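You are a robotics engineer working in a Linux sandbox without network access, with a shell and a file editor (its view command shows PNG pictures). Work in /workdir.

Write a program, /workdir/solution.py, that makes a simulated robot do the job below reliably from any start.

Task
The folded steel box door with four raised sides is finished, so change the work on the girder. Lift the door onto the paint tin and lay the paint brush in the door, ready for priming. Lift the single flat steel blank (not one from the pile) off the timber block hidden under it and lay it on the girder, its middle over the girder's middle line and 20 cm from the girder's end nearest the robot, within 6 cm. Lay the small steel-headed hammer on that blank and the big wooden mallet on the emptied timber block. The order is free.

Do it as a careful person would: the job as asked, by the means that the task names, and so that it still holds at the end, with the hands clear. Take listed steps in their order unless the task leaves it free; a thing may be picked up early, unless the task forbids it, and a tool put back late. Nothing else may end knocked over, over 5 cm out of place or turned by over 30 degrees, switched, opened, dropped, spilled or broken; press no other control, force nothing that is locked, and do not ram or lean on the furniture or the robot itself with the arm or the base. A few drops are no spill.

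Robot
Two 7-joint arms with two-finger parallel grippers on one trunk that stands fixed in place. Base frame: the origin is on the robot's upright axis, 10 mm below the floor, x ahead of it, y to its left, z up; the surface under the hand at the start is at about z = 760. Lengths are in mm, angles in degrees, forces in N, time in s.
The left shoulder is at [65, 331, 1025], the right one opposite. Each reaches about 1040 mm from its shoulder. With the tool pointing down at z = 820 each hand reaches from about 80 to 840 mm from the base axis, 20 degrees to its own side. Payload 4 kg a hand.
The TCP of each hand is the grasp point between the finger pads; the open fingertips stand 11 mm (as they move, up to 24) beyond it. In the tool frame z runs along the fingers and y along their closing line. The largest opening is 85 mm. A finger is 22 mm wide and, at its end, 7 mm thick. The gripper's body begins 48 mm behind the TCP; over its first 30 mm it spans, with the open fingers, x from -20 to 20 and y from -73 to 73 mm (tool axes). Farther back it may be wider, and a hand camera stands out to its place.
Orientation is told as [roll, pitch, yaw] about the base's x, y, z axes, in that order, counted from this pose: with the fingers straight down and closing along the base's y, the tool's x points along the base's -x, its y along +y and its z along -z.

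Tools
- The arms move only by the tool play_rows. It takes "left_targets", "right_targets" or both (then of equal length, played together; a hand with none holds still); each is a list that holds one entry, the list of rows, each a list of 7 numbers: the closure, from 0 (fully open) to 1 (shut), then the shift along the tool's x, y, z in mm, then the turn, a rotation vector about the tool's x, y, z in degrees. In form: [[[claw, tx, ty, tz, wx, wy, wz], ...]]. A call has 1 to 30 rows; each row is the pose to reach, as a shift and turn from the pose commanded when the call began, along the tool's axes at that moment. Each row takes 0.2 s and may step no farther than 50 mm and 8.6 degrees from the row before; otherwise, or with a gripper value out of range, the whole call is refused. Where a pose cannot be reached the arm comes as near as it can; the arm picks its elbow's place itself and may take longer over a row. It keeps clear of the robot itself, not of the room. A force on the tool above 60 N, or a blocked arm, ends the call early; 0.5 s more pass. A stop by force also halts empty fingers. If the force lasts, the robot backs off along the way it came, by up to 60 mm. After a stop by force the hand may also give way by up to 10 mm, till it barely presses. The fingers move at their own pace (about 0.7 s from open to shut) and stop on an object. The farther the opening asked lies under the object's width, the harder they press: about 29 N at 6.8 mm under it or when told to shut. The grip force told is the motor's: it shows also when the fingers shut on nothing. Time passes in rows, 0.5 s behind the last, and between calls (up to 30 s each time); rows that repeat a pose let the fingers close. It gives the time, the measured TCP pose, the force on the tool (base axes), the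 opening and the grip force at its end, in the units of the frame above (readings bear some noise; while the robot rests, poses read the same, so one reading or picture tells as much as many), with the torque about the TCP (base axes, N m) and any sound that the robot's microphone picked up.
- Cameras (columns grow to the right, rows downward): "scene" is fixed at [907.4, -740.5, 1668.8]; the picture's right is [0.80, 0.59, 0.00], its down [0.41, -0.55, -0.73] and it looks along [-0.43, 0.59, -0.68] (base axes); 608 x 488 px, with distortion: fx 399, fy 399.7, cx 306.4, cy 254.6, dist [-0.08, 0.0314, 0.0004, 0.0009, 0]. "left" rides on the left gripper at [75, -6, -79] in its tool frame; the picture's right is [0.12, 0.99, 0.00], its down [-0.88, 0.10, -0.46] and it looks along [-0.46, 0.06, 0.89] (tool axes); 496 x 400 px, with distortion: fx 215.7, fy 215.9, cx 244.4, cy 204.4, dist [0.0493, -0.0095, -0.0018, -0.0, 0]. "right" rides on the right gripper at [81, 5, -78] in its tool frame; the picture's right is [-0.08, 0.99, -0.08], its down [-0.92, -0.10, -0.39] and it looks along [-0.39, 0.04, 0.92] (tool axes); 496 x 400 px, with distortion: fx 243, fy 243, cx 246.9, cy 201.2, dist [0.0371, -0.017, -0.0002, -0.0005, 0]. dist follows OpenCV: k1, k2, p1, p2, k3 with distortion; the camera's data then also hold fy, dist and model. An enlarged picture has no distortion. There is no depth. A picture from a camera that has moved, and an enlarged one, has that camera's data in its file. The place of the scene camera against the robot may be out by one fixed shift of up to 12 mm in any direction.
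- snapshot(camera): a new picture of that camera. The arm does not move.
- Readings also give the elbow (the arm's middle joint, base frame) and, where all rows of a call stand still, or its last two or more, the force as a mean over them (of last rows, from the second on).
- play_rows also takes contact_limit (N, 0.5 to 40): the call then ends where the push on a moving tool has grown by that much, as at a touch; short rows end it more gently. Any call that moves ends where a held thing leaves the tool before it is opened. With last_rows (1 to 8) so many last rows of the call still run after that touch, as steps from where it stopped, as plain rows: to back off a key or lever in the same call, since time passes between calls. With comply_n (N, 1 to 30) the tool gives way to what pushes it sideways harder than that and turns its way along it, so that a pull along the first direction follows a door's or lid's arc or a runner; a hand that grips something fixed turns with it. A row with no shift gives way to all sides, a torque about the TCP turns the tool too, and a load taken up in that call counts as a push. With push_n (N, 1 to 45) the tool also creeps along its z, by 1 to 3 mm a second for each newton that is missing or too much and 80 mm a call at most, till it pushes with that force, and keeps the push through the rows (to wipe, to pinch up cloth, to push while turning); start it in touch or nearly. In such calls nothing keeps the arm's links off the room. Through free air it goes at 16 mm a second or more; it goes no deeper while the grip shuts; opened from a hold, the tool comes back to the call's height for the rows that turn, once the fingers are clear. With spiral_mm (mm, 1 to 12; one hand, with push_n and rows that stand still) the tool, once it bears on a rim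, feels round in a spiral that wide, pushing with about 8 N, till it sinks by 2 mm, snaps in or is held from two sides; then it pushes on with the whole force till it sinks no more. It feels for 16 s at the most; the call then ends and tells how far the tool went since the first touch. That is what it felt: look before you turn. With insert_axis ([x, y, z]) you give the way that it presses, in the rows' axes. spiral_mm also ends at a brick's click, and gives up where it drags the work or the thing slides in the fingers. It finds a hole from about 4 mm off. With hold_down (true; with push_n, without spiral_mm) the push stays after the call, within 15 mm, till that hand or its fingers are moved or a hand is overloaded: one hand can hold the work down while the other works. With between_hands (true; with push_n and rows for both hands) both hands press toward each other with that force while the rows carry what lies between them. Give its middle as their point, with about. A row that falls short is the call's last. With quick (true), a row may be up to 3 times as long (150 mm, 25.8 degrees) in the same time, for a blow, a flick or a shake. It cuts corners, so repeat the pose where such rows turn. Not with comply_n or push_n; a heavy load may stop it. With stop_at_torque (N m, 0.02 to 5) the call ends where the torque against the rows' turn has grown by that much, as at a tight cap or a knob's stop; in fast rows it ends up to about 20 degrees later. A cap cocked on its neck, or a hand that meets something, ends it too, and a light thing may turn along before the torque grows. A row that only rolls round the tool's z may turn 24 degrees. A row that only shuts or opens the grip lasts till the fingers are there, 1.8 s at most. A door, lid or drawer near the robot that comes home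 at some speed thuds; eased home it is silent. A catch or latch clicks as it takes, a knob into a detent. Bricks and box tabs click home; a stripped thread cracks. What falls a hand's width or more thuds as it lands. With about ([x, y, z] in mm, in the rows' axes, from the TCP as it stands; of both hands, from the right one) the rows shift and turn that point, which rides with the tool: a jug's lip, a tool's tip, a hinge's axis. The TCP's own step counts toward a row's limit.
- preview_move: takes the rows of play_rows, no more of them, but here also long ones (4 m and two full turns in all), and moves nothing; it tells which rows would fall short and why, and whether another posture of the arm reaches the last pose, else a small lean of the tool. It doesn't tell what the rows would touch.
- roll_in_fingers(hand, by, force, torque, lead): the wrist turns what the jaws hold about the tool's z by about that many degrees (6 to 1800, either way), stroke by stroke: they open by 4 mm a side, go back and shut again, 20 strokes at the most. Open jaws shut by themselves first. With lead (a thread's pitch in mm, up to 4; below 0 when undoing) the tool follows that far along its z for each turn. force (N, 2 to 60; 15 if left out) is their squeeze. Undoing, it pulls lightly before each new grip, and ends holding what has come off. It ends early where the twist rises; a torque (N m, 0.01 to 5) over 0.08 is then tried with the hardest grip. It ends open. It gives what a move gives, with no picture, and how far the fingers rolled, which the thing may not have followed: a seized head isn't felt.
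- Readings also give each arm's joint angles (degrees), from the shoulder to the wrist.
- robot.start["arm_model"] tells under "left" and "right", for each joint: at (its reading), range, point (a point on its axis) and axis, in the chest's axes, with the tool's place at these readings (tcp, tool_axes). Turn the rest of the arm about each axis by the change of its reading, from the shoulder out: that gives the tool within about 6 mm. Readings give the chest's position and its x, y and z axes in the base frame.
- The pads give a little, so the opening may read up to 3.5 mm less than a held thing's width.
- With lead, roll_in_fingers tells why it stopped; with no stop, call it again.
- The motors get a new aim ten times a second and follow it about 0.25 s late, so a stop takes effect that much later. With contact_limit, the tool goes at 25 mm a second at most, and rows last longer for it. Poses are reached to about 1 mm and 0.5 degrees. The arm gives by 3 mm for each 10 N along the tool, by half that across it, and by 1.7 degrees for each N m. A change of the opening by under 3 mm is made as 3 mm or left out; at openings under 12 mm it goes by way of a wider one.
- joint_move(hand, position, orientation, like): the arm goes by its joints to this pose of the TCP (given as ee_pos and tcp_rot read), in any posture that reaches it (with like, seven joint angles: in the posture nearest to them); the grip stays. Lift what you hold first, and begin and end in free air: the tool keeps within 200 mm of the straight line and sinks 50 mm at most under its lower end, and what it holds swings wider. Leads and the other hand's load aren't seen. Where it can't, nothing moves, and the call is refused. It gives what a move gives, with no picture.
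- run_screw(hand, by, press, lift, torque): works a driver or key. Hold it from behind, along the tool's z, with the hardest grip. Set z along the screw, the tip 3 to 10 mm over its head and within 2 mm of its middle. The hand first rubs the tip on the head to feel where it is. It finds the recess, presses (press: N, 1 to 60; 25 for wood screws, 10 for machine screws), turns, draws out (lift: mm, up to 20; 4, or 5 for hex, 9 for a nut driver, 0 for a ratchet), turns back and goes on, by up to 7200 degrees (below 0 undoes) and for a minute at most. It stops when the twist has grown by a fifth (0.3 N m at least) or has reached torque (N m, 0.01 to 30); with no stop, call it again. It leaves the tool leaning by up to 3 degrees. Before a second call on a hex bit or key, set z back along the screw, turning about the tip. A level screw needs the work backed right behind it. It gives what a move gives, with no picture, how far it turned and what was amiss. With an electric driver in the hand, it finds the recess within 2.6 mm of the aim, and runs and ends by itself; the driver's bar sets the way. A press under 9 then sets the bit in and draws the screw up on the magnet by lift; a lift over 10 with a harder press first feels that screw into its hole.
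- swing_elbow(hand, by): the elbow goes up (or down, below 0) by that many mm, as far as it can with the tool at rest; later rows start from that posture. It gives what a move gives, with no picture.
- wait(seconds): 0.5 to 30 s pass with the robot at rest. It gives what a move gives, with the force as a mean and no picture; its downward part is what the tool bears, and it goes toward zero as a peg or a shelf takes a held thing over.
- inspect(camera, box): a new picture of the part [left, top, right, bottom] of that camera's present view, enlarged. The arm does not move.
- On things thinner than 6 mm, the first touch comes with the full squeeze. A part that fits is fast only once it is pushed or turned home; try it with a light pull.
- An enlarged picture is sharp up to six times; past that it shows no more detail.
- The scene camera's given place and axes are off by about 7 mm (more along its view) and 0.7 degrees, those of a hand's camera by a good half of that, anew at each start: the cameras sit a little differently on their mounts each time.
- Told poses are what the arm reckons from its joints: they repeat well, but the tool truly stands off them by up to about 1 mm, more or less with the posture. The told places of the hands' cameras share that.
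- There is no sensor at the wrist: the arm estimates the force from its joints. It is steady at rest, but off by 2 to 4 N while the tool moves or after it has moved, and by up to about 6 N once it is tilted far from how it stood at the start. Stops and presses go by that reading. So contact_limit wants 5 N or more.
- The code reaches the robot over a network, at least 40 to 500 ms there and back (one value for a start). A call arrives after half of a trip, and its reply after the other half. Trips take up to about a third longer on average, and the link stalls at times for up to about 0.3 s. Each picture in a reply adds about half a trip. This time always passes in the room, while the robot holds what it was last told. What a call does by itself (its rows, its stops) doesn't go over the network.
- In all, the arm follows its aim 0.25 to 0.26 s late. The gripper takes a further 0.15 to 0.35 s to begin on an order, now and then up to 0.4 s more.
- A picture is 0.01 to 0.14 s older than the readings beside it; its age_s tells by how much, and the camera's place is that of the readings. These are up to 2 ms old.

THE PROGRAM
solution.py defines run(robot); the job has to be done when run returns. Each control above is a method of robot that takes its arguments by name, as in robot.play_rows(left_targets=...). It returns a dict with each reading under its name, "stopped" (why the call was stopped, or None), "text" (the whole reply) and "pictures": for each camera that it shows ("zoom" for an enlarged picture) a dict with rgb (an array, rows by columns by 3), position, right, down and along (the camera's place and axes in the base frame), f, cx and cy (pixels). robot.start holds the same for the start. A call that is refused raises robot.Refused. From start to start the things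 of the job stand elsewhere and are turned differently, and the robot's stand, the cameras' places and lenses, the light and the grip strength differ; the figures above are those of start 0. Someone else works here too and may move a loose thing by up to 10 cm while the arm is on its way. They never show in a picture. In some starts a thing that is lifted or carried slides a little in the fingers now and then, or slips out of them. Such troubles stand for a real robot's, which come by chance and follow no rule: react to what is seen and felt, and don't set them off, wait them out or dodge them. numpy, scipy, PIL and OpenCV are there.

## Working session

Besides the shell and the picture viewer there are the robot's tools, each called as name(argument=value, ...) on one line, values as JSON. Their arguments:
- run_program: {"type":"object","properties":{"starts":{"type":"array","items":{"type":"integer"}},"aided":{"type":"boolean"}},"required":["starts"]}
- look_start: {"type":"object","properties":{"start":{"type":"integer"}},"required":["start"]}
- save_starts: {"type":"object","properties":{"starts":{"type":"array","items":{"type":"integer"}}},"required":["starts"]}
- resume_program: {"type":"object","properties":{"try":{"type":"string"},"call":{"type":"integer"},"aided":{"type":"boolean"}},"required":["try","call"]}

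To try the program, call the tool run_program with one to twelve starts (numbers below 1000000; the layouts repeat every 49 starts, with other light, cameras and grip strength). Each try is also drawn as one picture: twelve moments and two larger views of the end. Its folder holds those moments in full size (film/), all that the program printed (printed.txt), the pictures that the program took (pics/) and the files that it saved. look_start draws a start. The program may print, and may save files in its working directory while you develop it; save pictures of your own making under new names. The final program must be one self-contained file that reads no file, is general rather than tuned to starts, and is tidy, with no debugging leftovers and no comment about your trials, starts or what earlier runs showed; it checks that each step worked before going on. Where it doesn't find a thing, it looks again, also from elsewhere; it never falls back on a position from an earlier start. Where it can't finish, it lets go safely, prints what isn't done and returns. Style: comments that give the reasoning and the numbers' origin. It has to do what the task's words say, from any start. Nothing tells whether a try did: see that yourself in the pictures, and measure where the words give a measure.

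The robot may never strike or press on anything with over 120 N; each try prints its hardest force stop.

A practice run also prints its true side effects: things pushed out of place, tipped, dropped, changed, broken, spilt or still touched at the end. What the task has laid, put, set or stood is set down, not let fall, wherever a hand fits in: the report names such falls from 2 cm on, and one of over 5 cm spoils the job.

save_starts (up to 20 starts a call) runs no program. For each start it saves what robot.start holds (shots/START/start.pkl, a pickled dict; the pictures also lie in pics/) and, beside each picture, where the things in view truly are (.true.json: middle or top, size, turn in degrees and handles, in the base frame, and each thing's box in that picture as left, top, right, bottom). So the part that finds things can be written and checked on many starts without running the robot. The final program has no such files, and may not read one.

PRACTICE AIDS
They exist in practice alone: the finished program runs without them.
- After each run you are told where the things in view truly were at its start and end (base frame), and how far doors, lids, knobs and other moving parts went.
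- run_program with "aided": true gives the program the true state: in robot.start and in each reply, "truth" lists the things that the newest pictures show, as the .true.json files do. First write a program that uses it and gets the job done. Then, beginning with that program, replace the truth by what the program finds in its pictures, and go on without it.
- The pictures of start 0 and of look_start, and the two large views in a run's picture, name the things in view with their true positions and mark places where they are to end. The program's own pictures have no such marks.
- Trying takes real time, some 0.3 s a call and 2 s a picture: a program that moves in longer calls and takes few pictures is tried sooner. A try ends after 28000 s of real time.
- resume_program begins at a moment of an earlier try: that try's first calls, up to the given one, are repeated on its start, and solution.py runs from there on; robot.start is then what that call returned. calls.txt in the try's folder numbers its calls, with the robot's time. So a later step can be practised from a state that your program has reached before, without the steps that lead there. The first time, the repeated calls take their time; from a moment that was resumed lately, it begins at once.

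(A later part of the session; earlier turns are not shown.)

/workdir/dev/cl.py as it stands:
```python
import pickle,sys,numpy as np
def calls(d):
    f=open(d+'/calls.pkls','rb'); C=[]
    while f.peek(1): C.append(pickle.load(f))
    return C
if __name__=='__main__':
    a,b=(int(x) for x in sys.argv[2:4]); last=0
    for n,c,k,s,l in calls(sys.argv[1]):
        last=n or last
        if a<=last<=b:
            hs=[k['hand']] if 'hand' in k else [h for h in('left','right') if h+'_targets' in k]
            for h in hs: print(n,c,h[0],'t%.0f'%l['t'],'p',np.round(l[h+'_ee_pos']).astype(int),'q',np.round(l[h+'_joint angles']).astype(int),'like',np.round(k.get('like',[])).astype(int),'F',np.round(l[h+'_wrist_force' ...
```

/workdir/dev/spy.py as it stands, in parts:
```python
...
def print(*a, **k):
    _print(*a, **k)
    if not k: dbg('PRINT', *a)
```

run_program(starts=[42,43,59,68,69,86], aided=true)

```text
start 42: the program ran to its end; ended at 505 s after 204 calls; force stops 0; side effects: none; picture: runs/016_start42/film.png
truly, at the start (base frame, mm): folded box door middle [604.0, -61.0, 925.0], turned -90.0 degrees; paint tin middle [630.0, -399.0, 827.0], turned 115.0 degrees; paint brush middle [276.0, -155.0, 756.0], turned -87.0 degrees; sheet metal blank middle [506.0, 319.0, 925.0], turned -90.0 degrees; steel girder middle [1239.0, -60.0, 836.0], turned -90.0 degrees; ball-pein hammer middle [293.0, -506.0, 759.0], turned -9.0 degrees; wooden mallet middle [275.0, 228.0, 779.0], turned -90.0 degrees; timber block middle [506.0, 319.0, 836.0], turned -90.0 degrees; right side flange of the seventh blank middle [505.0, 157.0, 925.0], turned to 0.0 degrees (shut 0.0, open 90.0); right side hem of the seventh blank middle [505.0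, 128.0, 925.0], turned to 0.0 degrees (shut 0.0, open 90.0); left side hem of the folded box door middle [605.0, 76.0, 966.0], turned to 172.0 degrees (shut 0.0, open 90.0); lock end hem of the folded box door middle [436.0, -61.0, 966.0], turned to 172.0 degrees (shut 0.0, open 90.0); left side flange of the folded box door middle [605.0, 77.0, 948.0], turned to 90.0 degrees (shut 0.0, open 90.0); lock end flange of the folded box door middle [435.0, -61.0, 948.0], turned to 90.0 degrees (shut 0.0, open 90.0); right side hem of the folded box door middle [604.0, -199.0, 966.0], turned to 172.0 degrees (shut 0.0, open 90.0); lock end flange of the seventh blank middle [314.0, 319.0, 925.0], turned to 0.0 degrees (shut 0.0, open 90.0)
truly, at the end (base frame, mm): folded box door middle [631.0, -415.0, 906.0], turned -106.0 degrees; paint brush middle [631.0, -416.0, 915.0], turned -91.0 degrees; sheet metal blank middle [610.0, -40.0, 925.0], turned -106.0 degrees; steel girder middle [1239.0, -60.0, 836.0], turned -90.0 degrees; ball-pein hammer middle [599.0, -46.0, 937.0], turned -150.0 degrees; wooden mallet middle [575.0, 320.0, 947.0], turned -180.0 degrees; timber block middle [506.0, 319.0, 836.0], turned -90.0 degrees; lock end hem of the folded box door middle [469.0, -369.0, 947.0], turned to 172.0 degrees (shut 0.0, open 90.0); lock end flange of the folded box door middle [468.0, -369.0, 929.0], turned to 90.0 degrees (shut 0.0, open 90.0); right side hem of the folded box door middle [593.0, -547.0, 947.0], turned to 172.0 degrees (shut 0.0, open 90.0); right side flange of the folded box door middle [593.0, -548.0, 929.0], turned to 90.0 degrees (shut 0.0, open 90.0); right side hem of the seventh blank middle [559.0, -223.0, 925.0], turned to -0.0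 degrees (shut 0.0, open 90.0)
truly, parts that move: right side flange of the seventh blank turns from 0 (shut) to 90 (open) degrees: 0 at the start, 0 to 0 on the way, -0 at the end; right side hem of the seventh blank turns from 0 (shut) to 90 (open) degrees: 0 at the start, 0 to 0 on the way, -0 at the end; left side hem of the folded box door turns from 0 (shut) to 90 (open) degrees: 172 at the start, 172 to 172 on the way, 172 at the end; lock end hem of the folded box door turns from 0 (shut) to 90 (open) degrees: 172 at the start, 172 to 172 on the way, 172 at the end; left side flange of the folded box door turns from 0 (shut) to 90 (open) degrees: 90 at the start, 89.9 to 90 on the way, 89.9 at the end; lock end flange of the folded box door turns from 0 (shut) to 90 (open) degrees: 90 at the start, 90 to 90 on the way, 90 at the end; right side hem of the folded box door turns from 0 (shut) to 90 (open) degrees: 172 at the start, 172 to 172 on the way, 172 at the end; lock end flange of the seventh blank turns from 0 (shut) to 90 (open) degrees: 0 at the start, 0 to 0 on the way, -0 at the end
All five things are seen in their places.

start 43: the program ran to its end; ended at 1757 s after 553 calls; force stops 0; side effects: none; picture: runs/016_start43/film.png
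truly, at the start (base frame, mm): folded box door middle [696.0, 30.0, 923.0], turned -92.0 degrees; paint tin middle [603.0, -403.0, 824.0], turned 168.0 degrees; paint brush middle [382.0, -51.0, 753.0], turned -27.0 degrees; sheet metal blank middle [607.0, 413.0, 923.0], turned -92.0 degrees; steel girder middle [1331.0, 15.0, 834.0], turned -92.0 degrees; ball-pein hammer middle [365.0, -328.0, 757.0], turned 3.0 degrees; wooden mallet middle [375.0, 323.0, 777.0], turned -90.0 degrees; timber block middle [607.0, 413.0, 834.0], turned -92.0 degrees; lock end hem of the folded box door middle [528.0, 35.0, 963.0], turned to 172.0 degrees (shut 0.0, open 90.0); lock end flange of the folded box door middle [527.0, 35.0, 945.0], turned to 90.0 degrees (shut 0.0, open 90.0); right side hem of the folded box door middle [692.0, -108.0, 963.0], turned to 172.0 degrees (shut 0.0, open 90.0); right side flange of the folded box door middle [692.0, -109.0, 945.0], turned to 90.0 degrees (shut 0.0, open 90.0); lock end hem of the seventh blank middle [387.0, 419.0, 923.0], turned to 0.0 degrees (shut 0.0, open 90.0); lock end flange of the seventh blank middle [416.0, 418.0, 923.0], turned to 0.0 degrees (shut 0.0, open 90.0); right side hem of the seventh blank middle [602.0, 223.0, 923.0], turned to 0.0 degrees (shut 0.0, open 90.0); right side flange of the seventh blank middle [603.0, 252.0, 923.0], turned to 0.0 degrees (shut 0.0, open 90.0)
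truly, at the end (base frame, mm): folded box door middle [604.0, -404.0, 904.0], turned -93.0 degrees; paint brush middle [603.0, -404.0, 913.0], turned -32.0 degrees; sheet metal blank middle [613.0, 410.0, 923.0], turned -96.0 degrees; steel girder middle [1331.0, 15.0, 834.0], turned -92.0 degrees; ball-pein hammer middle [367.0, -41.0, 757.0], turned 89.0 degrees; wooden mallet middle [375.0, 323.0, 777.0], turned -90.0 degrees; timber block middle [603.0, 406.0, 834.0], turned -94.0 degrees; lock end hem of the seventh blank middle [393.0, 434.0, 923.0], turned to -0.0 degrees (shut 0.0, open 90.0); lock end flange of the seventh blank middle [422.0, 431.0, 923.0], turned to -0.1 degrees (shut 0.0, open 90.0); lock end hem of the folded box door middle [436.0, -396.0, 944.0], turned to 172.0 degrees (shut 0.0, open 90.0); lock end flange of the folded box door middle [435.0, -396.0, 926.0], turned to 90.0 degrees (shut 0.0, open 90.0); right side hem of the folded box door middle [598.0, -541.0, 944.0], turned to 172.1 degrees (shut 0.0, open 90.0); right side flange of the folded box door middle [598.0, -542.0, 926.0], turned to 90.0 degrees (shut 0.0, open 90.0); left side flange of the seventh blank middle [630.0, 570.0, 923.0], turned to 0.2 degrees (shut 0.0, open 90.0); left side hem of the seventh blank middle [633.0, 600.0, 923.0], turned to -0.0 degrees (shut 0.0, open 90.0); left side hem of the folded box door middle [610.0, -266.0, 944.0], turned to 172.1 degrees (shut 0.0, open 90.0)
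truly, parts that move: lock end hem of the folded box door turns from 0 (shut) to 90 (open) degrees: 172 at the start, 172 to 172 on the way, 172 at the end; lock end flange of the folded box door turns from 0 (shut) to 90 (open) degrees: 90 at the start, 90 to 90 on the way, 90 at the end; right side hem of the folded box door turns from 0 (shut) to 90 (open) degrees: 172 at the start, 172 to 172.1 on the way, 172.1 at the end; right side flange of the folded box door turns from 0 (shut) to 90 (open) degrees: 90 at the start, 90 to 90 on the way, 90 at the end; lock end hem of the seventh blank turns from 0 (shut) to 90 (open) degrees: 0 at the start, 0 to 0 on the way, -0 at the end; lock end flange of the seventh blank turns from 0 (shut) to 90 (open) degrees: 0 at the start, -0.1 to 0 on the way, -0.1 at the end; right side hem of the seventh blank turns from 0 (shut) to 90 (open) degrees: 0 at the start, 0 to 0 on the way, 0 at the end; right side flange of the seventh blank turns from 0 (shut) to 90 (open) degrees: 0 at the start, 0 to 0.9 on the way, 0.9 at the end
While moving the blank: it met something 18 mm over its place.
While moving the blank: it met something 18 mm over its place.
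While moving the blank: it met something 20 mm over its place.
While moving the blank: it met something 25 mm over its place.
While moving the blank: it met something 27 mm over its place.
While moving the blank: it met something 22 mm over its place.
While moving the blank: it met something 22 mm over its place.
While moving the blank: it met something 25 mm over its place.
While moving the blank: it met something 23 mm over its place.
While moving the blank: it met something 24 mm over its place.
While moving the blank: it met something 22 mm over its place.
While moving the blank: it met something 29 mm over its place.
Not done: the blank on the girder; the hammer on the blank; the mallet on the timber block.

start 59: the program ran to its end; ended at 611 s after 209 calls; force stops 0; side effects: none; picture: runs/016_start59/film.png
truly, at the start (base frame, mm): folded box door middle [712.0, 116.0, 926.0], turned -94.0 degrees; paint tin middle [782.0, -386.0, 828.0], turned 67.0 degrees; paint brush middle [479.0, 52.0, 757.0], turned 89.0 degrees; sheet metal blank middle [638.0, 502.0, 926.0], turned -94.0 degrees; steel girder middle [1345.0, 76.0, 837.0], turned -94.0 degrees; ball-pein hammer middle [473.0, -264.0, 760.0], turned -32.0 degrees; wooden mallet middle [397.0, 437.0, 780.0], turned -90.0 degrees; timber block middle [638.0, 502.0, 837.0], turned -94.0 degrees; lock end hem of the folded box door middle [544.0, 127.0, 966.0], turned to 172.0 degrees (shut 0.0, open 90.0); lock end flange of the folded box door middle [543.0, 127.0, 949.0], turned to 90.0 degrees (shut 0.0, open 90.0); right side hem of the seventh blank middle [625.0, 312.0, 926.0], turned to 0.0 degrees (shut 0.0, open 90.0); lock end hem of the seventh blank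 middle [417.0, 517.0, 926.0], turned to 0.0 degrees (shut 0.0, open 90.0); right side flange of the seventh blank middle [627.0, 341.0, 926.0], turned to 0.0 degrees (shut 0.0, open 90.0); lock end flange of the seventh blank middle [447.0, 515.0, 926.0], turned to 0.0 degrees (shut 0.0, open 90.0); right side hem of the folded box door middle [702.0, -22.0, 966.0], turned to 172.0 degrees (shut 0.0, open 90.0); right side flange of the folded box door middle [702.0, -22.0, 949.0], turned to 90.0 degrees (shut 0.0, open 90.0)
truly, at the end (base frame, mm): folded box door middle [784.0, -386.0, 907.0], turned -119.0 degrees; paint brush middle [777.0, -393.0, 916.0], turned 46.0 degrees; sheet metal blank middle [749.0, 117.0, 926.0], turned -87.0 degrees; steel girder middle [1345.0, 76.0, 837.0], turned -94.0 degrees; ball-pein hammer middle [758.0, 127.0, 938.0], turned -34.0 degrees; wooden mallet middle [565.0, 507.0, 948.0], turned -4.0 degrees; timber block middle [638.0, 502.0, 837.0], turned -94.0 degrees; lock end hem of the folded box door middle [636.0, -306.0, 947.0], turned to 172.0 degrees (shut 0.0, open 90.0); lock end flange of the folded box door middle [635.0, -306.0, 930.0], turned to 90.0 degrees (shut 0.0, open 90.0); right side hem of the folded box door middle [718.0, -507.0, 947.0], turned to 172.1 degrees (shut 0.0, open 90.0); right side flange of the folded box door middle [718.0, -508.0, 930.0], turned to 90.0 degrees (shut 0.0, open 90.0)
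truly, parts that move: lock end hem of the folded box door turns from 0 (shut) to 90 (open) degrees: 172 at the start, 172 to 172 on the way, 172 at the end; lock end flange of the folded box door turns from 0 (shut) to 90 (open) degrees: 90 at the start, 90 to 90 on the way, 90 at the end; right side hem of the seventh blank turns from 0 (shut) to 90 (open) degrees: 0 at the start, 0 to 0 on the way, -0 at the end; lock end hem of the seventh blank turns from 0 (shut) to 90 (open) degrees: 0 at the start, 0 to 0 on the way, -0 at the end; right side flange of the seventh blank turns from 0 (shut) to 90 (open) degrees: 0 at the start, 0 to 0 on the way, 0 at the end; lock end flange of the seventh blank turns from 0 (shut) to 90 (open) degrees: 0 at the start, 0 to 0 on the way, -0 at the end; right side hem of the folded box door turns from 0 (shut) to 90 (open) degrees: 172 at the start, 172 to 172.1 on the way, 172.1 at the end; right side flange of the folded box door turns from 0 (shut) to 90 (open) degrees: 90 at the start, 90 to 90 on the way, 90 at the end
All five things are seen in their places.

start 68: the program ran to its end; ended at 586 s after 221 calls; force stops 0; side effects: none; picture: runs/016_start68/film.png
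truly, at the start (base frame, mm): folded box door middle [658.0, 138.0, 922.0], turned -93.0 degrees; paint tin middle [551.0, -361.0, 823.0], turned 106.0 degrees; paint brush middle [301.0, -94.0, 753.0], turned 87.0 degrees; sheet metal blank middle [577.0, 523.0, 922.0], turned -93.0 degrees; steel girder middle [1292.0, 109.0, 833.0], turned -93.0 degrees; ball-pein hammer middle [301.0, -452.0, 756.0], turned 64.0 degrees; wooden mallet middle [335.0, 371.0, 776.0], turned -82.0 degrees; timber block middle [577.0, 523.0, 833.0], turned -93.0 degrees; lock end hem of the folded box door middle [490.0, 146.0, 962.0], turned to 172.0 degrees (shut 0.0, open 90.0); lock end flange of the folded box door middle [489.0, 146.0, 944.0], turned to 90.0 degrees (shut 0.0, open 90.0); right side hem of the folded box door middle [651.0, 0.0, 962.0], turned to 172.0 degrees (shut 0.0, open 90.0); right side flange of the folded box door middle [651.0, -1.0, 945.0], turned to 90.0 degrees (shut 0.0, open 90.0); right side hem of the seventh blank middle [568.0, 332.0, 922.0], turned to 0.0 degrees (shut 0.0, open 90.0); right side flange of the seventh blank middle [569.0, 362.0, 922.0], turned to 0.0 degrees (shut 0.0, open 90.0); left side hem of the folded box door middle [665.0, 275.0, 962.0], turned to 172.0 degrees (shut 0.0, open 90.0); left side flange of the folded box door middle [665.0, 276.0, 945.0], turned to 90.0 degrees (shut 0.0, open 90.0)
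truly, at the end (base frame, mm): folded box door middle [551.0, -379.0, 903.0], turned -77.0 degrees; paint tin middle [551.0, -361.0, 823.0], turned 106.0 degrees; paint brush middle [550.0, -380.0, 912.0], turned 118.0 degrees; sheet metal blank middle [692.0, 139.0, 922.0], turned -93.0 degrees; steel girder middle [1292.0, 109.0, 833.0], turned -93.0 degrees; ball-pein hammer middle [651.0, 122.0, 934.0], turned 57.0 degrees; wooden mallet middle [504.0, 527.0, 943.0], turned -3.0 degrees; timber block middle [577.0, 523.0, 833.0], turned -93.0 degrees; lock end hem of the folded box door middle [387.0, -416.0, 943.0], turned to 172.0 degrees (shut 0.0, open 90.0); lock end flange of the folded box door middle [386.0, -417.0, 925.0], turned to 90.0 degrees (shut 0.0, open 90.0); right side hem of the folded box door middle [581.0, -514.0, 943.0], turned to 172.1 degrees (shut 0.0, open 90.0); right side flange of the folded box door middle [581.0, -514.0, 926.0], turned to 90.0 degrees (shut 0.0, open 90.0); left side hem of the folded box door middle [520.0, -245.0, 943.0], turned to 172.1 degrees (shut 0.0, open 90.0); left side flange of the folded box door middle [520.0, -244.0, 926.0], turned to 89.9 degrees (shut 0.0, open 90.0)
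truly, parts that move: lock end hem of the folded box door turns from 0 (shut) to 90 (open) degrees: 172 at the start, 172 to 172 on the way, 172 at the end; lock end flange of the folded box door turns from 0 (shut) to 90 (open) degrees: 90 at the start, 90 to 90 on the way, 90 at the end; right side hem of the folded box door turns from 0 (shut) to 90 (open) degrees: 172 at the start, 172 to 172.1 on the way, 172.1 at the end; right side flange of the folded box door turns from 0 (shut) to 90 (open) degrees: 90 at the start, 90 to 90 on the way, 90 at the end; right side hem of the seventh blank turns from 0 (shut) to 90 (open) degrees: 0 at the start, 0 to 0 on the way, -0 at the end; right side flange of the seventh blank turns from 0 (shut) to 90 (open) degrees: 0 at the start, 0 to 0 on the way, 0 at the end; left side hem of the folded box door turns from 0 (shut) to 90 (open) degrees: 172 at the start, 172 to 172.1 on the way, 172.1 at the end; left side flange of the folded box door turns from 0 (shut) to 90 (open) degrees: 90 at the start, 89.9 to 90 on the way, 89.9 at the end
While moving the hammer: the hammer is no longer where it was seen.
All five things are seen in their places.

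start 69: the program ran to its end; ended at 561 s after 202 calls; force stops 0; side effects: none; picture: runs/016_start69/film.png
truly, at the start (base frame, mm): folded box door middle [721.0, -19.0, 924.0], turned -88.0 degrees; paint tin middle [676.0, -431.0, 826.0], turned -5.0 degrees; paint brush middle [336.0, -122.0, 755.0], turned -76.0 degrees; sheet metal blank middle [606.0, 356.0, 924.0], turned -88.0 degrees; steel girder middle [1356.0, 10.0, 835.0], turned -88.0 degrees; ball-pein hammer middle [427.0, -403.0, 758.0], turned -97.0 degrees; wooden mallet middle [372.0, 220.0, 778.0], turned -84.0 degrees; timber block middle [606.0, 356.0, 835.0], turned -88.0 degrees; lock end flange of the seventh blank middle [415.0, 348.0, 924.0], turned to 0.0 degrees (shut 0.0, open 90.0); lock end hem of the seventh blank middle [385.0, 347.0, 924.0], turned to 0.0 degrees (shut 0.0, open 90.0); right side flange of the seventh blank middle [613.0, 195.0, 924.0], turned to 0.0 degrees (shut 0.0, open 90.0); right side hem of the seventh blank middle [614.0, 166.0, 924.0], turned to 0.0 degrees (shut 0.0, open 90.0); lock end hem of the folded box door middle [553.0, -26.0, 965.0], turned to 172.0 degrees (shut 0.0, open 90.0); lock end flange of the folded box door middle [553.0, -26.0, 947.0], turned to 90.0 degrees (shut 0.0, open 90.0); left side hem of the folded box door middle [716.0, 119.0, 965.0], turned to 172.0 degrees (shut 0.0, open 90.0); left side flange of the folded box door middle [716.0, 119.0, 947.0], turned to 90.0 degrees (shut 0.0, open 90.0)
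truly, at the end (base frame, mm): folded box door middle [678.0, -428.0, 905.0], turned -95.0 degrees; paint brush middle [674.0, -428.0, 914.0], turned -141.0 degrees; sheet metal blank middle [769.0, 4.0, 924.0], turned -95.0 degrees; steel girder middle [1356.0, 10.0, 835.0], turned -88.0 degrees; ball-pein hammer middle [760.0, 4.0, 936.0], turned -118.0 degrees; wooden mallet middle [533.0, 355.0, 946.0], turned 2.0 degrees; timber block middle [606.0, 356.0, 835.0], turned -88.0 degrees; lock end hem of the folded box door middle [511.0, -412.0, 946.0], turned to 172.0 degrees (shut 0.0, open 90.0); lock end flange of the folded box door middle [510.0, -412.0, 928.0], turned to 90.0 degrees (shut 0.0, open 90.0); right side hem of the folded box door middle [665.0, -565.0, 946.0], turned to 172.1 degrees (shut 0.0, open 90.0); right side flange of the folded box door middle [665.0, -566.0, 928.0], turned to 90.0 degrees (shut 0.0, open 90.0)
truly, parts that move: lock end flange of the seventh blank turns from 0 (shut) to 90 (open) degrees: 0 at the start, 0 to 0 on the way, 0 at the end; lock end hem of the seventh blank turns from 0 (shut) to 90 (open) degrees: 0 at the start, 0 to 0 on the way, -0 at the end; right side flange of the seventh blank turns from 0 (shut) to 90 (open) degrees: 0 at the start, 0 to 0 on the way, -0 at the end; right side hem of the seventh blank turns from 0 (shut) to 90 (open) degrees: 0 at the start, 0 to 0 on the way, -0 at the end; lock end hem of the folded box door turns from 0 (shut) to 90 (open) degrees: 172 at the start, 172 to 172 on the way, 172 at the end; lock end flange of the folded box door turns from 0 (shut) to 90 (open) degrees: 90 at the start, 90 to 90 on the way, 90 at the end; left side hem of the folded box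 door turns from 0 (shut) to 90 (open) degrees: 172 at the start, 172 to 172.1 on the way, 172.1 at the end; left side flange of the folded box door turns from 0 (shut) to 90 (open) degrees: 90 at the start, 89.9 to 90 on the way, 89.9 at the end
All five things are seen in their places.

start 86: the program ran to its end; ended at 619 s after 217 calls; force stops 0; side effects: none; picture: runs/016_start86/film.png
truly, at the start (base frame, mm): folded box door middle [652.0, 13.0, 937.0], turned -93.0 degrees; paint tin middle [518.0, -422.0, 839.0], turned -35.0 degrees; paint brush middle [442.0, -197.0, 768.0], turned 12.0 degrees; sheet metal blank middle [574.0, 398.0, 937.0], turned -93.0 degrees; steel girder middle [1286.0, -20.0, 848.0], turned -93.0 degrees; ball-pein hammer middle [270.0, -491.0, 771.0], turned 73.0 degrees; wooden mallet middle [344.0, 323.0, 792.0], turned -96.0 degrees; timber block middle [574.0, 398.0, 848.0], turned -93.0 degrees; lock end hem of the folded box door middle [484.0, 22.0, 978.0], turned to 172.0 degrees (shut 0.0, open 90.0); lock end flange of the folded box door middle [483.0, 22.0, 960.0], turned to 90.0 degrees (shut 0.0, open 90.0); right side hem of the folded box door middle [644.0, -125.0, 978.0], turned to 172.0 degrees (shut 0.0, open 90.0); right side flange of the folded box door middle [644.0, -125.0, 960.0], turned to 90.0 degrees (shut 0.0, open 90.0); right side hem of the seventh blank middle [563.0, 208.0, 937.0], turned to 0.0 degrees (shut 0.0, open 90.0); right side flange of the seventh blank middle [565.0, 237.0, 937.0], turned to 0.0 degrees (shut 0.0, open 90.0); lock end hem of the seventh blank middle [353.0, 411.0, 937.0], turned to 0.0 degrees (shut 0.0, open 90.0); lock end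 flange of the seventh blank middle [382.0, 409.0, 937.0], turned to 0.0 degrees (shut 0.0, open 90.0)
truly, at the end (base frame, mm): folded box door middle [519.0, -422.0, 918.0], turned -101.0 degrees; paint brush middle [519.0, -421.0, 927.0], turned 4.0 degrees; sheet metal blank middle [687.0, 30.0, 937.0], turned -116.0 degrees; steel girder middle [1286.0, -20.0, 848.0], turned -93.0 degrees; ball-pein hammer middle [680.0, -6.0, 950.0], turned 72.0 degrees; wooden mallet middle [501.0, 403.0, 959.0], turned -3.0 degrees; timber block middle [574.0, 398.0, 848.0], turned -93.0 degrees; lock end hem of the folded box door middle [355.0, -389.0, 959.0], turned to 172.0 degrees (shut 0.0, open 90.0); lock end flange of the folded box door middle [354.0, -389.0, 941.0], turned to 90.0 degrees (shut 0.0, open 90.0); right side hem of the folded box door middle [492.0, -557.0, 959.0], turned to 172.0 degrees (shut 0.0, open 90.0); right side flange of the folded box door middle [492.0, -558.0, 941.0], turned to 90.0 degrees (shut 0.0, open 90.0); left side hem of the folded box door middle [547.0, -287.0, 959.0], turned to 172.0 degrees (shut 0.0, open 90.0); left side flange of the folded box door middle [547.0, -286.0, 941.0], turned to 90.0 degrees (shut 0.0, open 90.0); hinge end hem of the folded box door middle [684.0, -455.0, 959.0], turned to 172.0 degrees (shut 0.0, open 90.0); hinge end flange of the folded box door middle [685.0, -455.0, 941.0], turned to 90.0 degrees (shut 0.0, open 90.0)
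truly, parts that move: lock end hem of the folded box door turns from 0 (shut) to 90 (open) degrees: 172 at the start, 172 to 172 on the way, 172 at the end; lock end flange of the folded box door turns from 0 (shut) to 90 (open) degrees: 90 at the start, 90 to 90 on the way, 90 at the end; right side hem of the folded box door turns from 0 (shut) to 90 (open) degrees: 172 at the start, 172 to 172 on the way, 172 at the end; right side flange of the folded box door turns from 0 (shut) to 90 (open) degrees: 90 at the start, 90 to 90 on the way, 90 at the end; right side hem of the seventh blank turns from 0 (shut) to 90 (open) degrees: 0 at the start, 0 to 0 on the way, -0 at the end; right side flange of the seventh blank turns from 0 (shut) to 90 (open) degrees: 0 at the start, 0 to 0 on the way, 0 at the end; lock end hem of the seventh blank turns from 0 (shut) to 90 (open) degrees: 0 at the start, 0 to 0 on the way, -0 at the end; lock end flange of the seventh blank turns from 0 (shut) to 90 (open) degrees: 0 at the start, 0 to 0 on the way, -0 at the end
While moving the mallet: the mallet is no longer where it was seen.
All five things are seen in their places.
```

```bash
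cd /workdir; grep -n -A22 "CARRY blank" runs/016_start43/dbg.txt | head -48 | cut -c1-150; for s in 42 59 68 69 86; do echo == $s; grep -A14 "CARRY blank" runs/016_start$s/dbg.txt | grep "^   c" | cut -c1-90 | tail -6; done
```

```text
58:CARRY blank to girder room -4 left right goal [760.  48. 923.] cpu 43
59-  confirm blank #34 fit 0.68 share 0.46 in_sight 0.89 [3. 2. 0.]
60-   c131 t=406 l p=[643, 587, 923] F=[0, 2, 0] w=1.2 g=28 
61-   c131 t=406 r p=[473, 242, 923] F=[-2, 0, 1] w=1.2 g=27 
62-   c132 t=409 l p=[643, 587, 1023] F=[1, 5, -5] w=1.2 g=28 
63-   c132 t=409 r p=[473, 242, 1022] F=[-2, -2, -4] w=1.2 g=28 
64-   c133 t=414 l p=[838, 207, 1023] F=[0, 3, -4] w=1.2 g=28 
65-   c133 t=414 r p=[584, -82, 1024] F=[-2, 0, -5] w=1.2 g=28 
66-   c134 t=416 l p=[839, 207, 959] F=[0, 4, -5] w=1.2 g=27 
67-   c134 t=416 r p=[586, -82, 958] F=[-3, -2, -2] w=1.2 g=28 
68-   c135 t=423 l p=[840, 210, 941] F=[-2, 1, -5] w=1.2 g=27 stopped in row 29 (left hand): the arm was blocked (forearm on somethi
69-   c135 t=423 r p=[587, -79, 921] F=[-1, 0, 0] w=1.6 g=28 stopped in row 29 (left hand): the arm was blocked (forearm on somethi
70-   c136 t=426 l p=[839, 206, 958] F=[1, 3, -7] w=1.2 g=27 
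71-   c136 t=426 r p=[585, -83, 956] F=[-3, -1, -3] w=1.2 g=27 
72-   c137 t=430 l p=[840, 208, 941] F=[0, 0, -5] w=1.2 g=27 stopped in row 18 (left hand): the arm was blocked (forearm on somethi
73-   c137 t=430 r p=[587, -82, 933] F=[-1, 2, -2] w=1.2 g=28 stopped in row 18 (left hand): the arm was blocked (forearm on somethi
74-   c138 t=432 l p=[839, 207, 960] F=[-2, 2, -6] w=1.2 g=28 
75-   c138 t=432 r p=[586, -82, 959] F=[-2, 0, -3] w=1.2 g=28 
76-   c139 t=440 l p=[658, 560, 1023] F=[0, 2, -6] w=1.2 g=28 
77-   c139 t=440 r p=[482, 218, 1023] F=[0, 0, -2] w=1.2 g=28 
78-   c140 t=443 l p=[643, 587, 934] F=[0, 1, -5] w=1.2 g=27 
79-   c140 t=443 r p=[473, 242, 932] F=[-2, 0, -1] w=1.2 g=28 
80-   c141 t=445 l p=[643, 587, 923] F=[0, 0, -4] w=1.2 g=28 
--
85:CARRY blank to girder room -4 left right goal [760.  48. 923.] cpu 49
86-  confirm blank #38 fit 0.70 share 0.43 in_sight 0.93 [1. 3. 0.]
87-   c166 t=521 l p=[640, 590, 923] F=[0, 2, 1] w=1.2 g=28 
88-   c166 t=521 r p=[472, 244, 923] F=[0, 0, 1] w=1.2 g=27 
89-   c167 t=524 l p=[640, 590, 1023] F=[1, 1, -5] w=1.2 g=28 
90-   c167 t=524 r p=[473, 244, 1023] F=[-3, 1, -3] w=1.2 g=28 
91-   c168 t=528 l p=[839, 207, 1024] F=[-2, 2, -4] w=1.2 g=27 
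92-   c168 t=528 r p=[585, -81, 1023] F=[0, 2, -4] w=1.2 g=28 
93-   c169 t=531 l p=[839, 207, 958] F=[-2, 0, -2] w=1.2 g=28 
94-   c169 t=531 r p=[585, -82, 958] F=[1, 3, -4] w=1.2 g=28 
95-   c170 t=537 l p=[840, 208, 939] F=[0, 2, -6] w=1.2 g=27 stopped in row 26 (left hand): the arm was blocked (forearm on somethi
96-   c170 t=537 r p=[587, -81, 923] F=[-1, 0, -1] w=1.2 g=27 stopped in row 26 (left hand): the arm was blocked (forearm on somethi
97-   c171 t=540 l p=[838, 207, 960] F=[-2, 2, -6] w=1.2 g=28 
98-   c171 t=540 r p=[585, -82, 958] F=[0, 2, -3] w=1.2 g=27 
99-   c172 t=546 l p=[839, 207, 941] F=[0, 4, -6] w=1.2 g=27 stopped in row 24 (left hand): the arm was blocked (forearm on somethi
100-   c172 t=546 r p=[585, -82, 925] F=[-2, 0, -3] w=1.2 g=28 stopped in row 24 (left hand): the arm was blocked (forearm on somethi
101-   c173 t=548 l p=[839, 207, 957] F=[1, 2, -6] w=1.2 g=27 
102-   c173 t=548 r p=[585, -81, 958] F=[-2, 0, -3] w=1.2 g=28 
103-   c174 t=556 l p=[660, 550, 1023] F=[1, 4, -4] w=1.2 g=27 
104-   c174 t=556 r p=[484, 209, 1022] F=[-2, -2, -4] w=1.2 g=28 
105-   c175 t=558 l p=[639, 590, 932] F=[1, 6, -3] w=1.2 g=27 
106-   c175 t=558 r p=[472, 243, 932] F=[-3, -3, -3] w=1.2 g=27 
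107-   c176 t=561 l p=[640, 591, 924] F=[0, 6, -4] w=1.2 g=28 
--
== 42
   c106 t=257 l p=[775, 96, 1055] F=[-1, -1, -2] w=1.3 g=28 
   c106 t=257 r p=[425, -162, 1055] F=[2, 0, -7] w=1.3 g=28 
   c107 t=260 l p=[775, 96, 961] F=[-2, 0, -1] w=1.3 g=27 
   c107 t=260 r p=[425, -162, 960] F=[1, -1, -5] w=1.3 g=27 
   c108 t=266 l p=[774, 96, 926] F=[-2, 0, 4] w=1.3 g=28 stopped in row 27 (right hand): t
   c108 t=266 r p=[425, -162, 925] F=[-1, 0, -4] w=1.3 g=28 stopped in row 27 (right hand)
== 59
   c114 t=338 l p=[587, 252, 1026] F=[0, 2, -4] w=1.3 g=37 
   c114 t=338 r p=[648, -64, 1028] F=[-2, 3, -4] w=1.3 g=37 
   c115 t=341 l p=[588, 252, 962] F=[0, 0, -5] w=1.3 g=38 
   c115 t=341 r p=[650, -65, 962] F=[0, 4, -2] w=1.3 g=36 
   c116 t=347 l p=[588, 252, 926] F=[1, 0, -1] w=1.3 g=37 stopped in row 27 (left hand): t
   c116 t=347 r p=[650, -64, 926] F=[0, 4, 3] w=1.3 g=37 stopped in row 27 (left hand): th
== 68
   c105 t=276 l p=[530, 263, 1021] F=[2, 2, -4] w=1.4 g=34 
   c105 t=276 r p=[561, -30, 1022] F=[4, -7, -6] w=1.1 g=33 
   c106 t=279 l p=[530, 263, 958] F=[2, 3, -7] w=1.4 g=33 
   c106 t=279 r p=[564, -29, 958] F=[2, -6, -6] w=1.1 g=34 
   c107 t=285 l p=[528, 262, 922] F=[1, 3, -2] w=1.1 g=34 stopped in row 28 (left hand): t
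   c107 t=285 r p=[564, -30, 922] F=[6, -6, -6] w=1.1 g=33 stopped in row 28 (left hand): 
== 69
   c109 t=303 l p=[842, 171, 1024] F=[2, -3, -8] w=1.2 g=27 
   c109 t=303 r p=[611, -159, 1026] F=[3, 1, -6] w=1.2 g=27 
   c110 t=306 l p=[843, 174, 960] F=[1, -5, -6] w=1.2 g=28 
   c110 t=306 r p=[613, -158, 961] F=[5, 0, -4] w=1.2 g=27 
   c111 t=312 l p=[842, 173, 924] F=[3, -3, -4] w=1.2 g=28 stopped in row 28 (right hand):
   c111 t=312 r p=[612, -158, 925] F=[4, -1, -2] w=1.2 g=27 stopped in row 28 (right hand)
== 86
   c106 t=303 l p=[762, 188, 1036] F=[-7, 0, -9] w=1.3 g=19 
   c106 t=303 r p=[493, -71, 1038] F=[2, -1, -7] w=1.3 g=19 
   c107 t=305 l p=[763, 187, 973] F=[-4, 0, -9] w=1.3 g=19 
   c107 t=305 r p=[494, -71, 973] F=[2, -1, -4] w=1.3 g=19 
   c108 t=311 l p=[762, 188, 937] F=[-6, -2, -7] w=1.3 g=18 stopped in row 27 (right hand)
   c108 t=311 r p=[494, -72, 937] F=[1, 0, -2] w=1.3 g=18 stopped in row 27 (right hand): 
```

```bash
cd /workdir; python dev/cl.py runs/016_start43 126 137; python - <<'E'
import sys; sys.path.insert(0,'dev')
from cl import *
for n,c,k,s,l in calls('runs/016_start43'):
    if n==135: print(s); print(l['left_elbow'],l['left_tcp_rot'],l['right_elbow'])
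E
ls runs/016_start43/film | head -20
```

```text
126 play_rows l t391 p [ 610  649 1072] q [-57  75  -4  27 -81 116  13] like [] F [0 3 0] w 34.1 
126 play_rows r t391 p [ 463  193 1074] q [ 78  45  -1  98 -74 -78 -54] like [] F [0 1 1] w 34.1 
129 play_rows l t400 p [610 649 923] q [-56  89  -3  21 -77 115  22] like [] F [-1  1  2] w 34.1 
129 play_rows r t400 p [463 193 923] q [ 78  63   0  96 -71 -83 -70] like [] F [-2  0  1] w 34.1 
130 play_rows l t403 p [643 587 924] q [-52  82  -4  39 -75 108  33] like [] F [0 2 0] w 34.1 
130 play_rows r t403 p [473 242 923] q [ 78  66   0  85 -72 -80 -62] like [] F [-2  0  1] w 34.1 
131 play_rows l t406 p [643 587 923] q [-52  82  -4  39 -75 108  33] like [] F [0 2 0] w 1.2 
131 play_rows r t406 p [473 242 923] q [ 78  66   0  85 -72 -80 -63] like [] F [-2  0  1] w 1.2 
132 play_rows l t409 p [ 643  587 1023] q [-52  72  -6  43 -76 108  26] like [] F [ 1  5 -5] w 1.2 
132 play_rows r t409 p [ 473  242 1022] q [ 78  54  -1  88 -74 -78 -54] like [] F [-2 -2 -4] w 1.2 
133 play_rows l t414 p [ 838  207 1023] q [-15  85 -12  14 -78  89   8] like [] F [ 0  3 -4] w 1.2 
133 play_rows r t414 p [ 584  -82 1024] q [ 58  43   8 124 -61 -79 -82] like [] F [-2  0 -5] w 1.2 
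134 play_rows l t416 p [839 207 959] q [-15  92 -12   9 -78  90  11] like [] F [ 0  4 -5] w 1.2 
134 play_rows r t416 p [586 -82 958] q [ 58  54   8 123 -60 -83 -90] like [] F [-3 -2 -2] w 1.2 
135 play_rows l t423 p [840 210 941] q [ -14   95   21    2 -110   91    9] like [] F [-2  1 -5] w 1.2 stopped in row 29 (left hand): the arm was blocked
135 play_rows r t423 p [587 -79 921] q [ 58  61   7 121 -60 -87 -97] like [] F [-1  0  0] w 1.6 stopped in row 29 (left hand): the arm was blocked
136 play_rows l t426 p [839 206 958] q [ -13   91   20   10 -110   93   11] like [] F [ 1  3 -7] w 1.2 
136 play_rows r t426 p [585 -83 956] q [ 58  54   8 123 -60 -83 -90] like [] F [-3 -1 -3] w 1.2 
137 play_rows l t430 p [840 208 941] q [ -14   95   21    2 -110   91    8] like [] F [ 0  0 -5] w 1.2 stopped in row 18 (left hand): the arm was blocked
137 play_rows r t430 p [587 -82 933] q [ 58  58   8 122 -60 -84 -93] like [] F [-1  2 -2] w 1.2 stopped in row 18 (left hand): the arm was blocked
stopped in row 29 (left hand): the arm was blocked (forearm on something outside); the commanded pose is now the measured one
[464.8, 437.0, 987.0] [88.4, 2.2, -166.6] [262.2, -20.8, 1227.0]
00_0s.png
01_47s.png
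02_125s.png
03_187s.png
04_278s.png
05_400s.png
06_622s.png
07_861s.png
08_1064s.png
09_1243s.png
10_1535s.png
11_1757s.png
```

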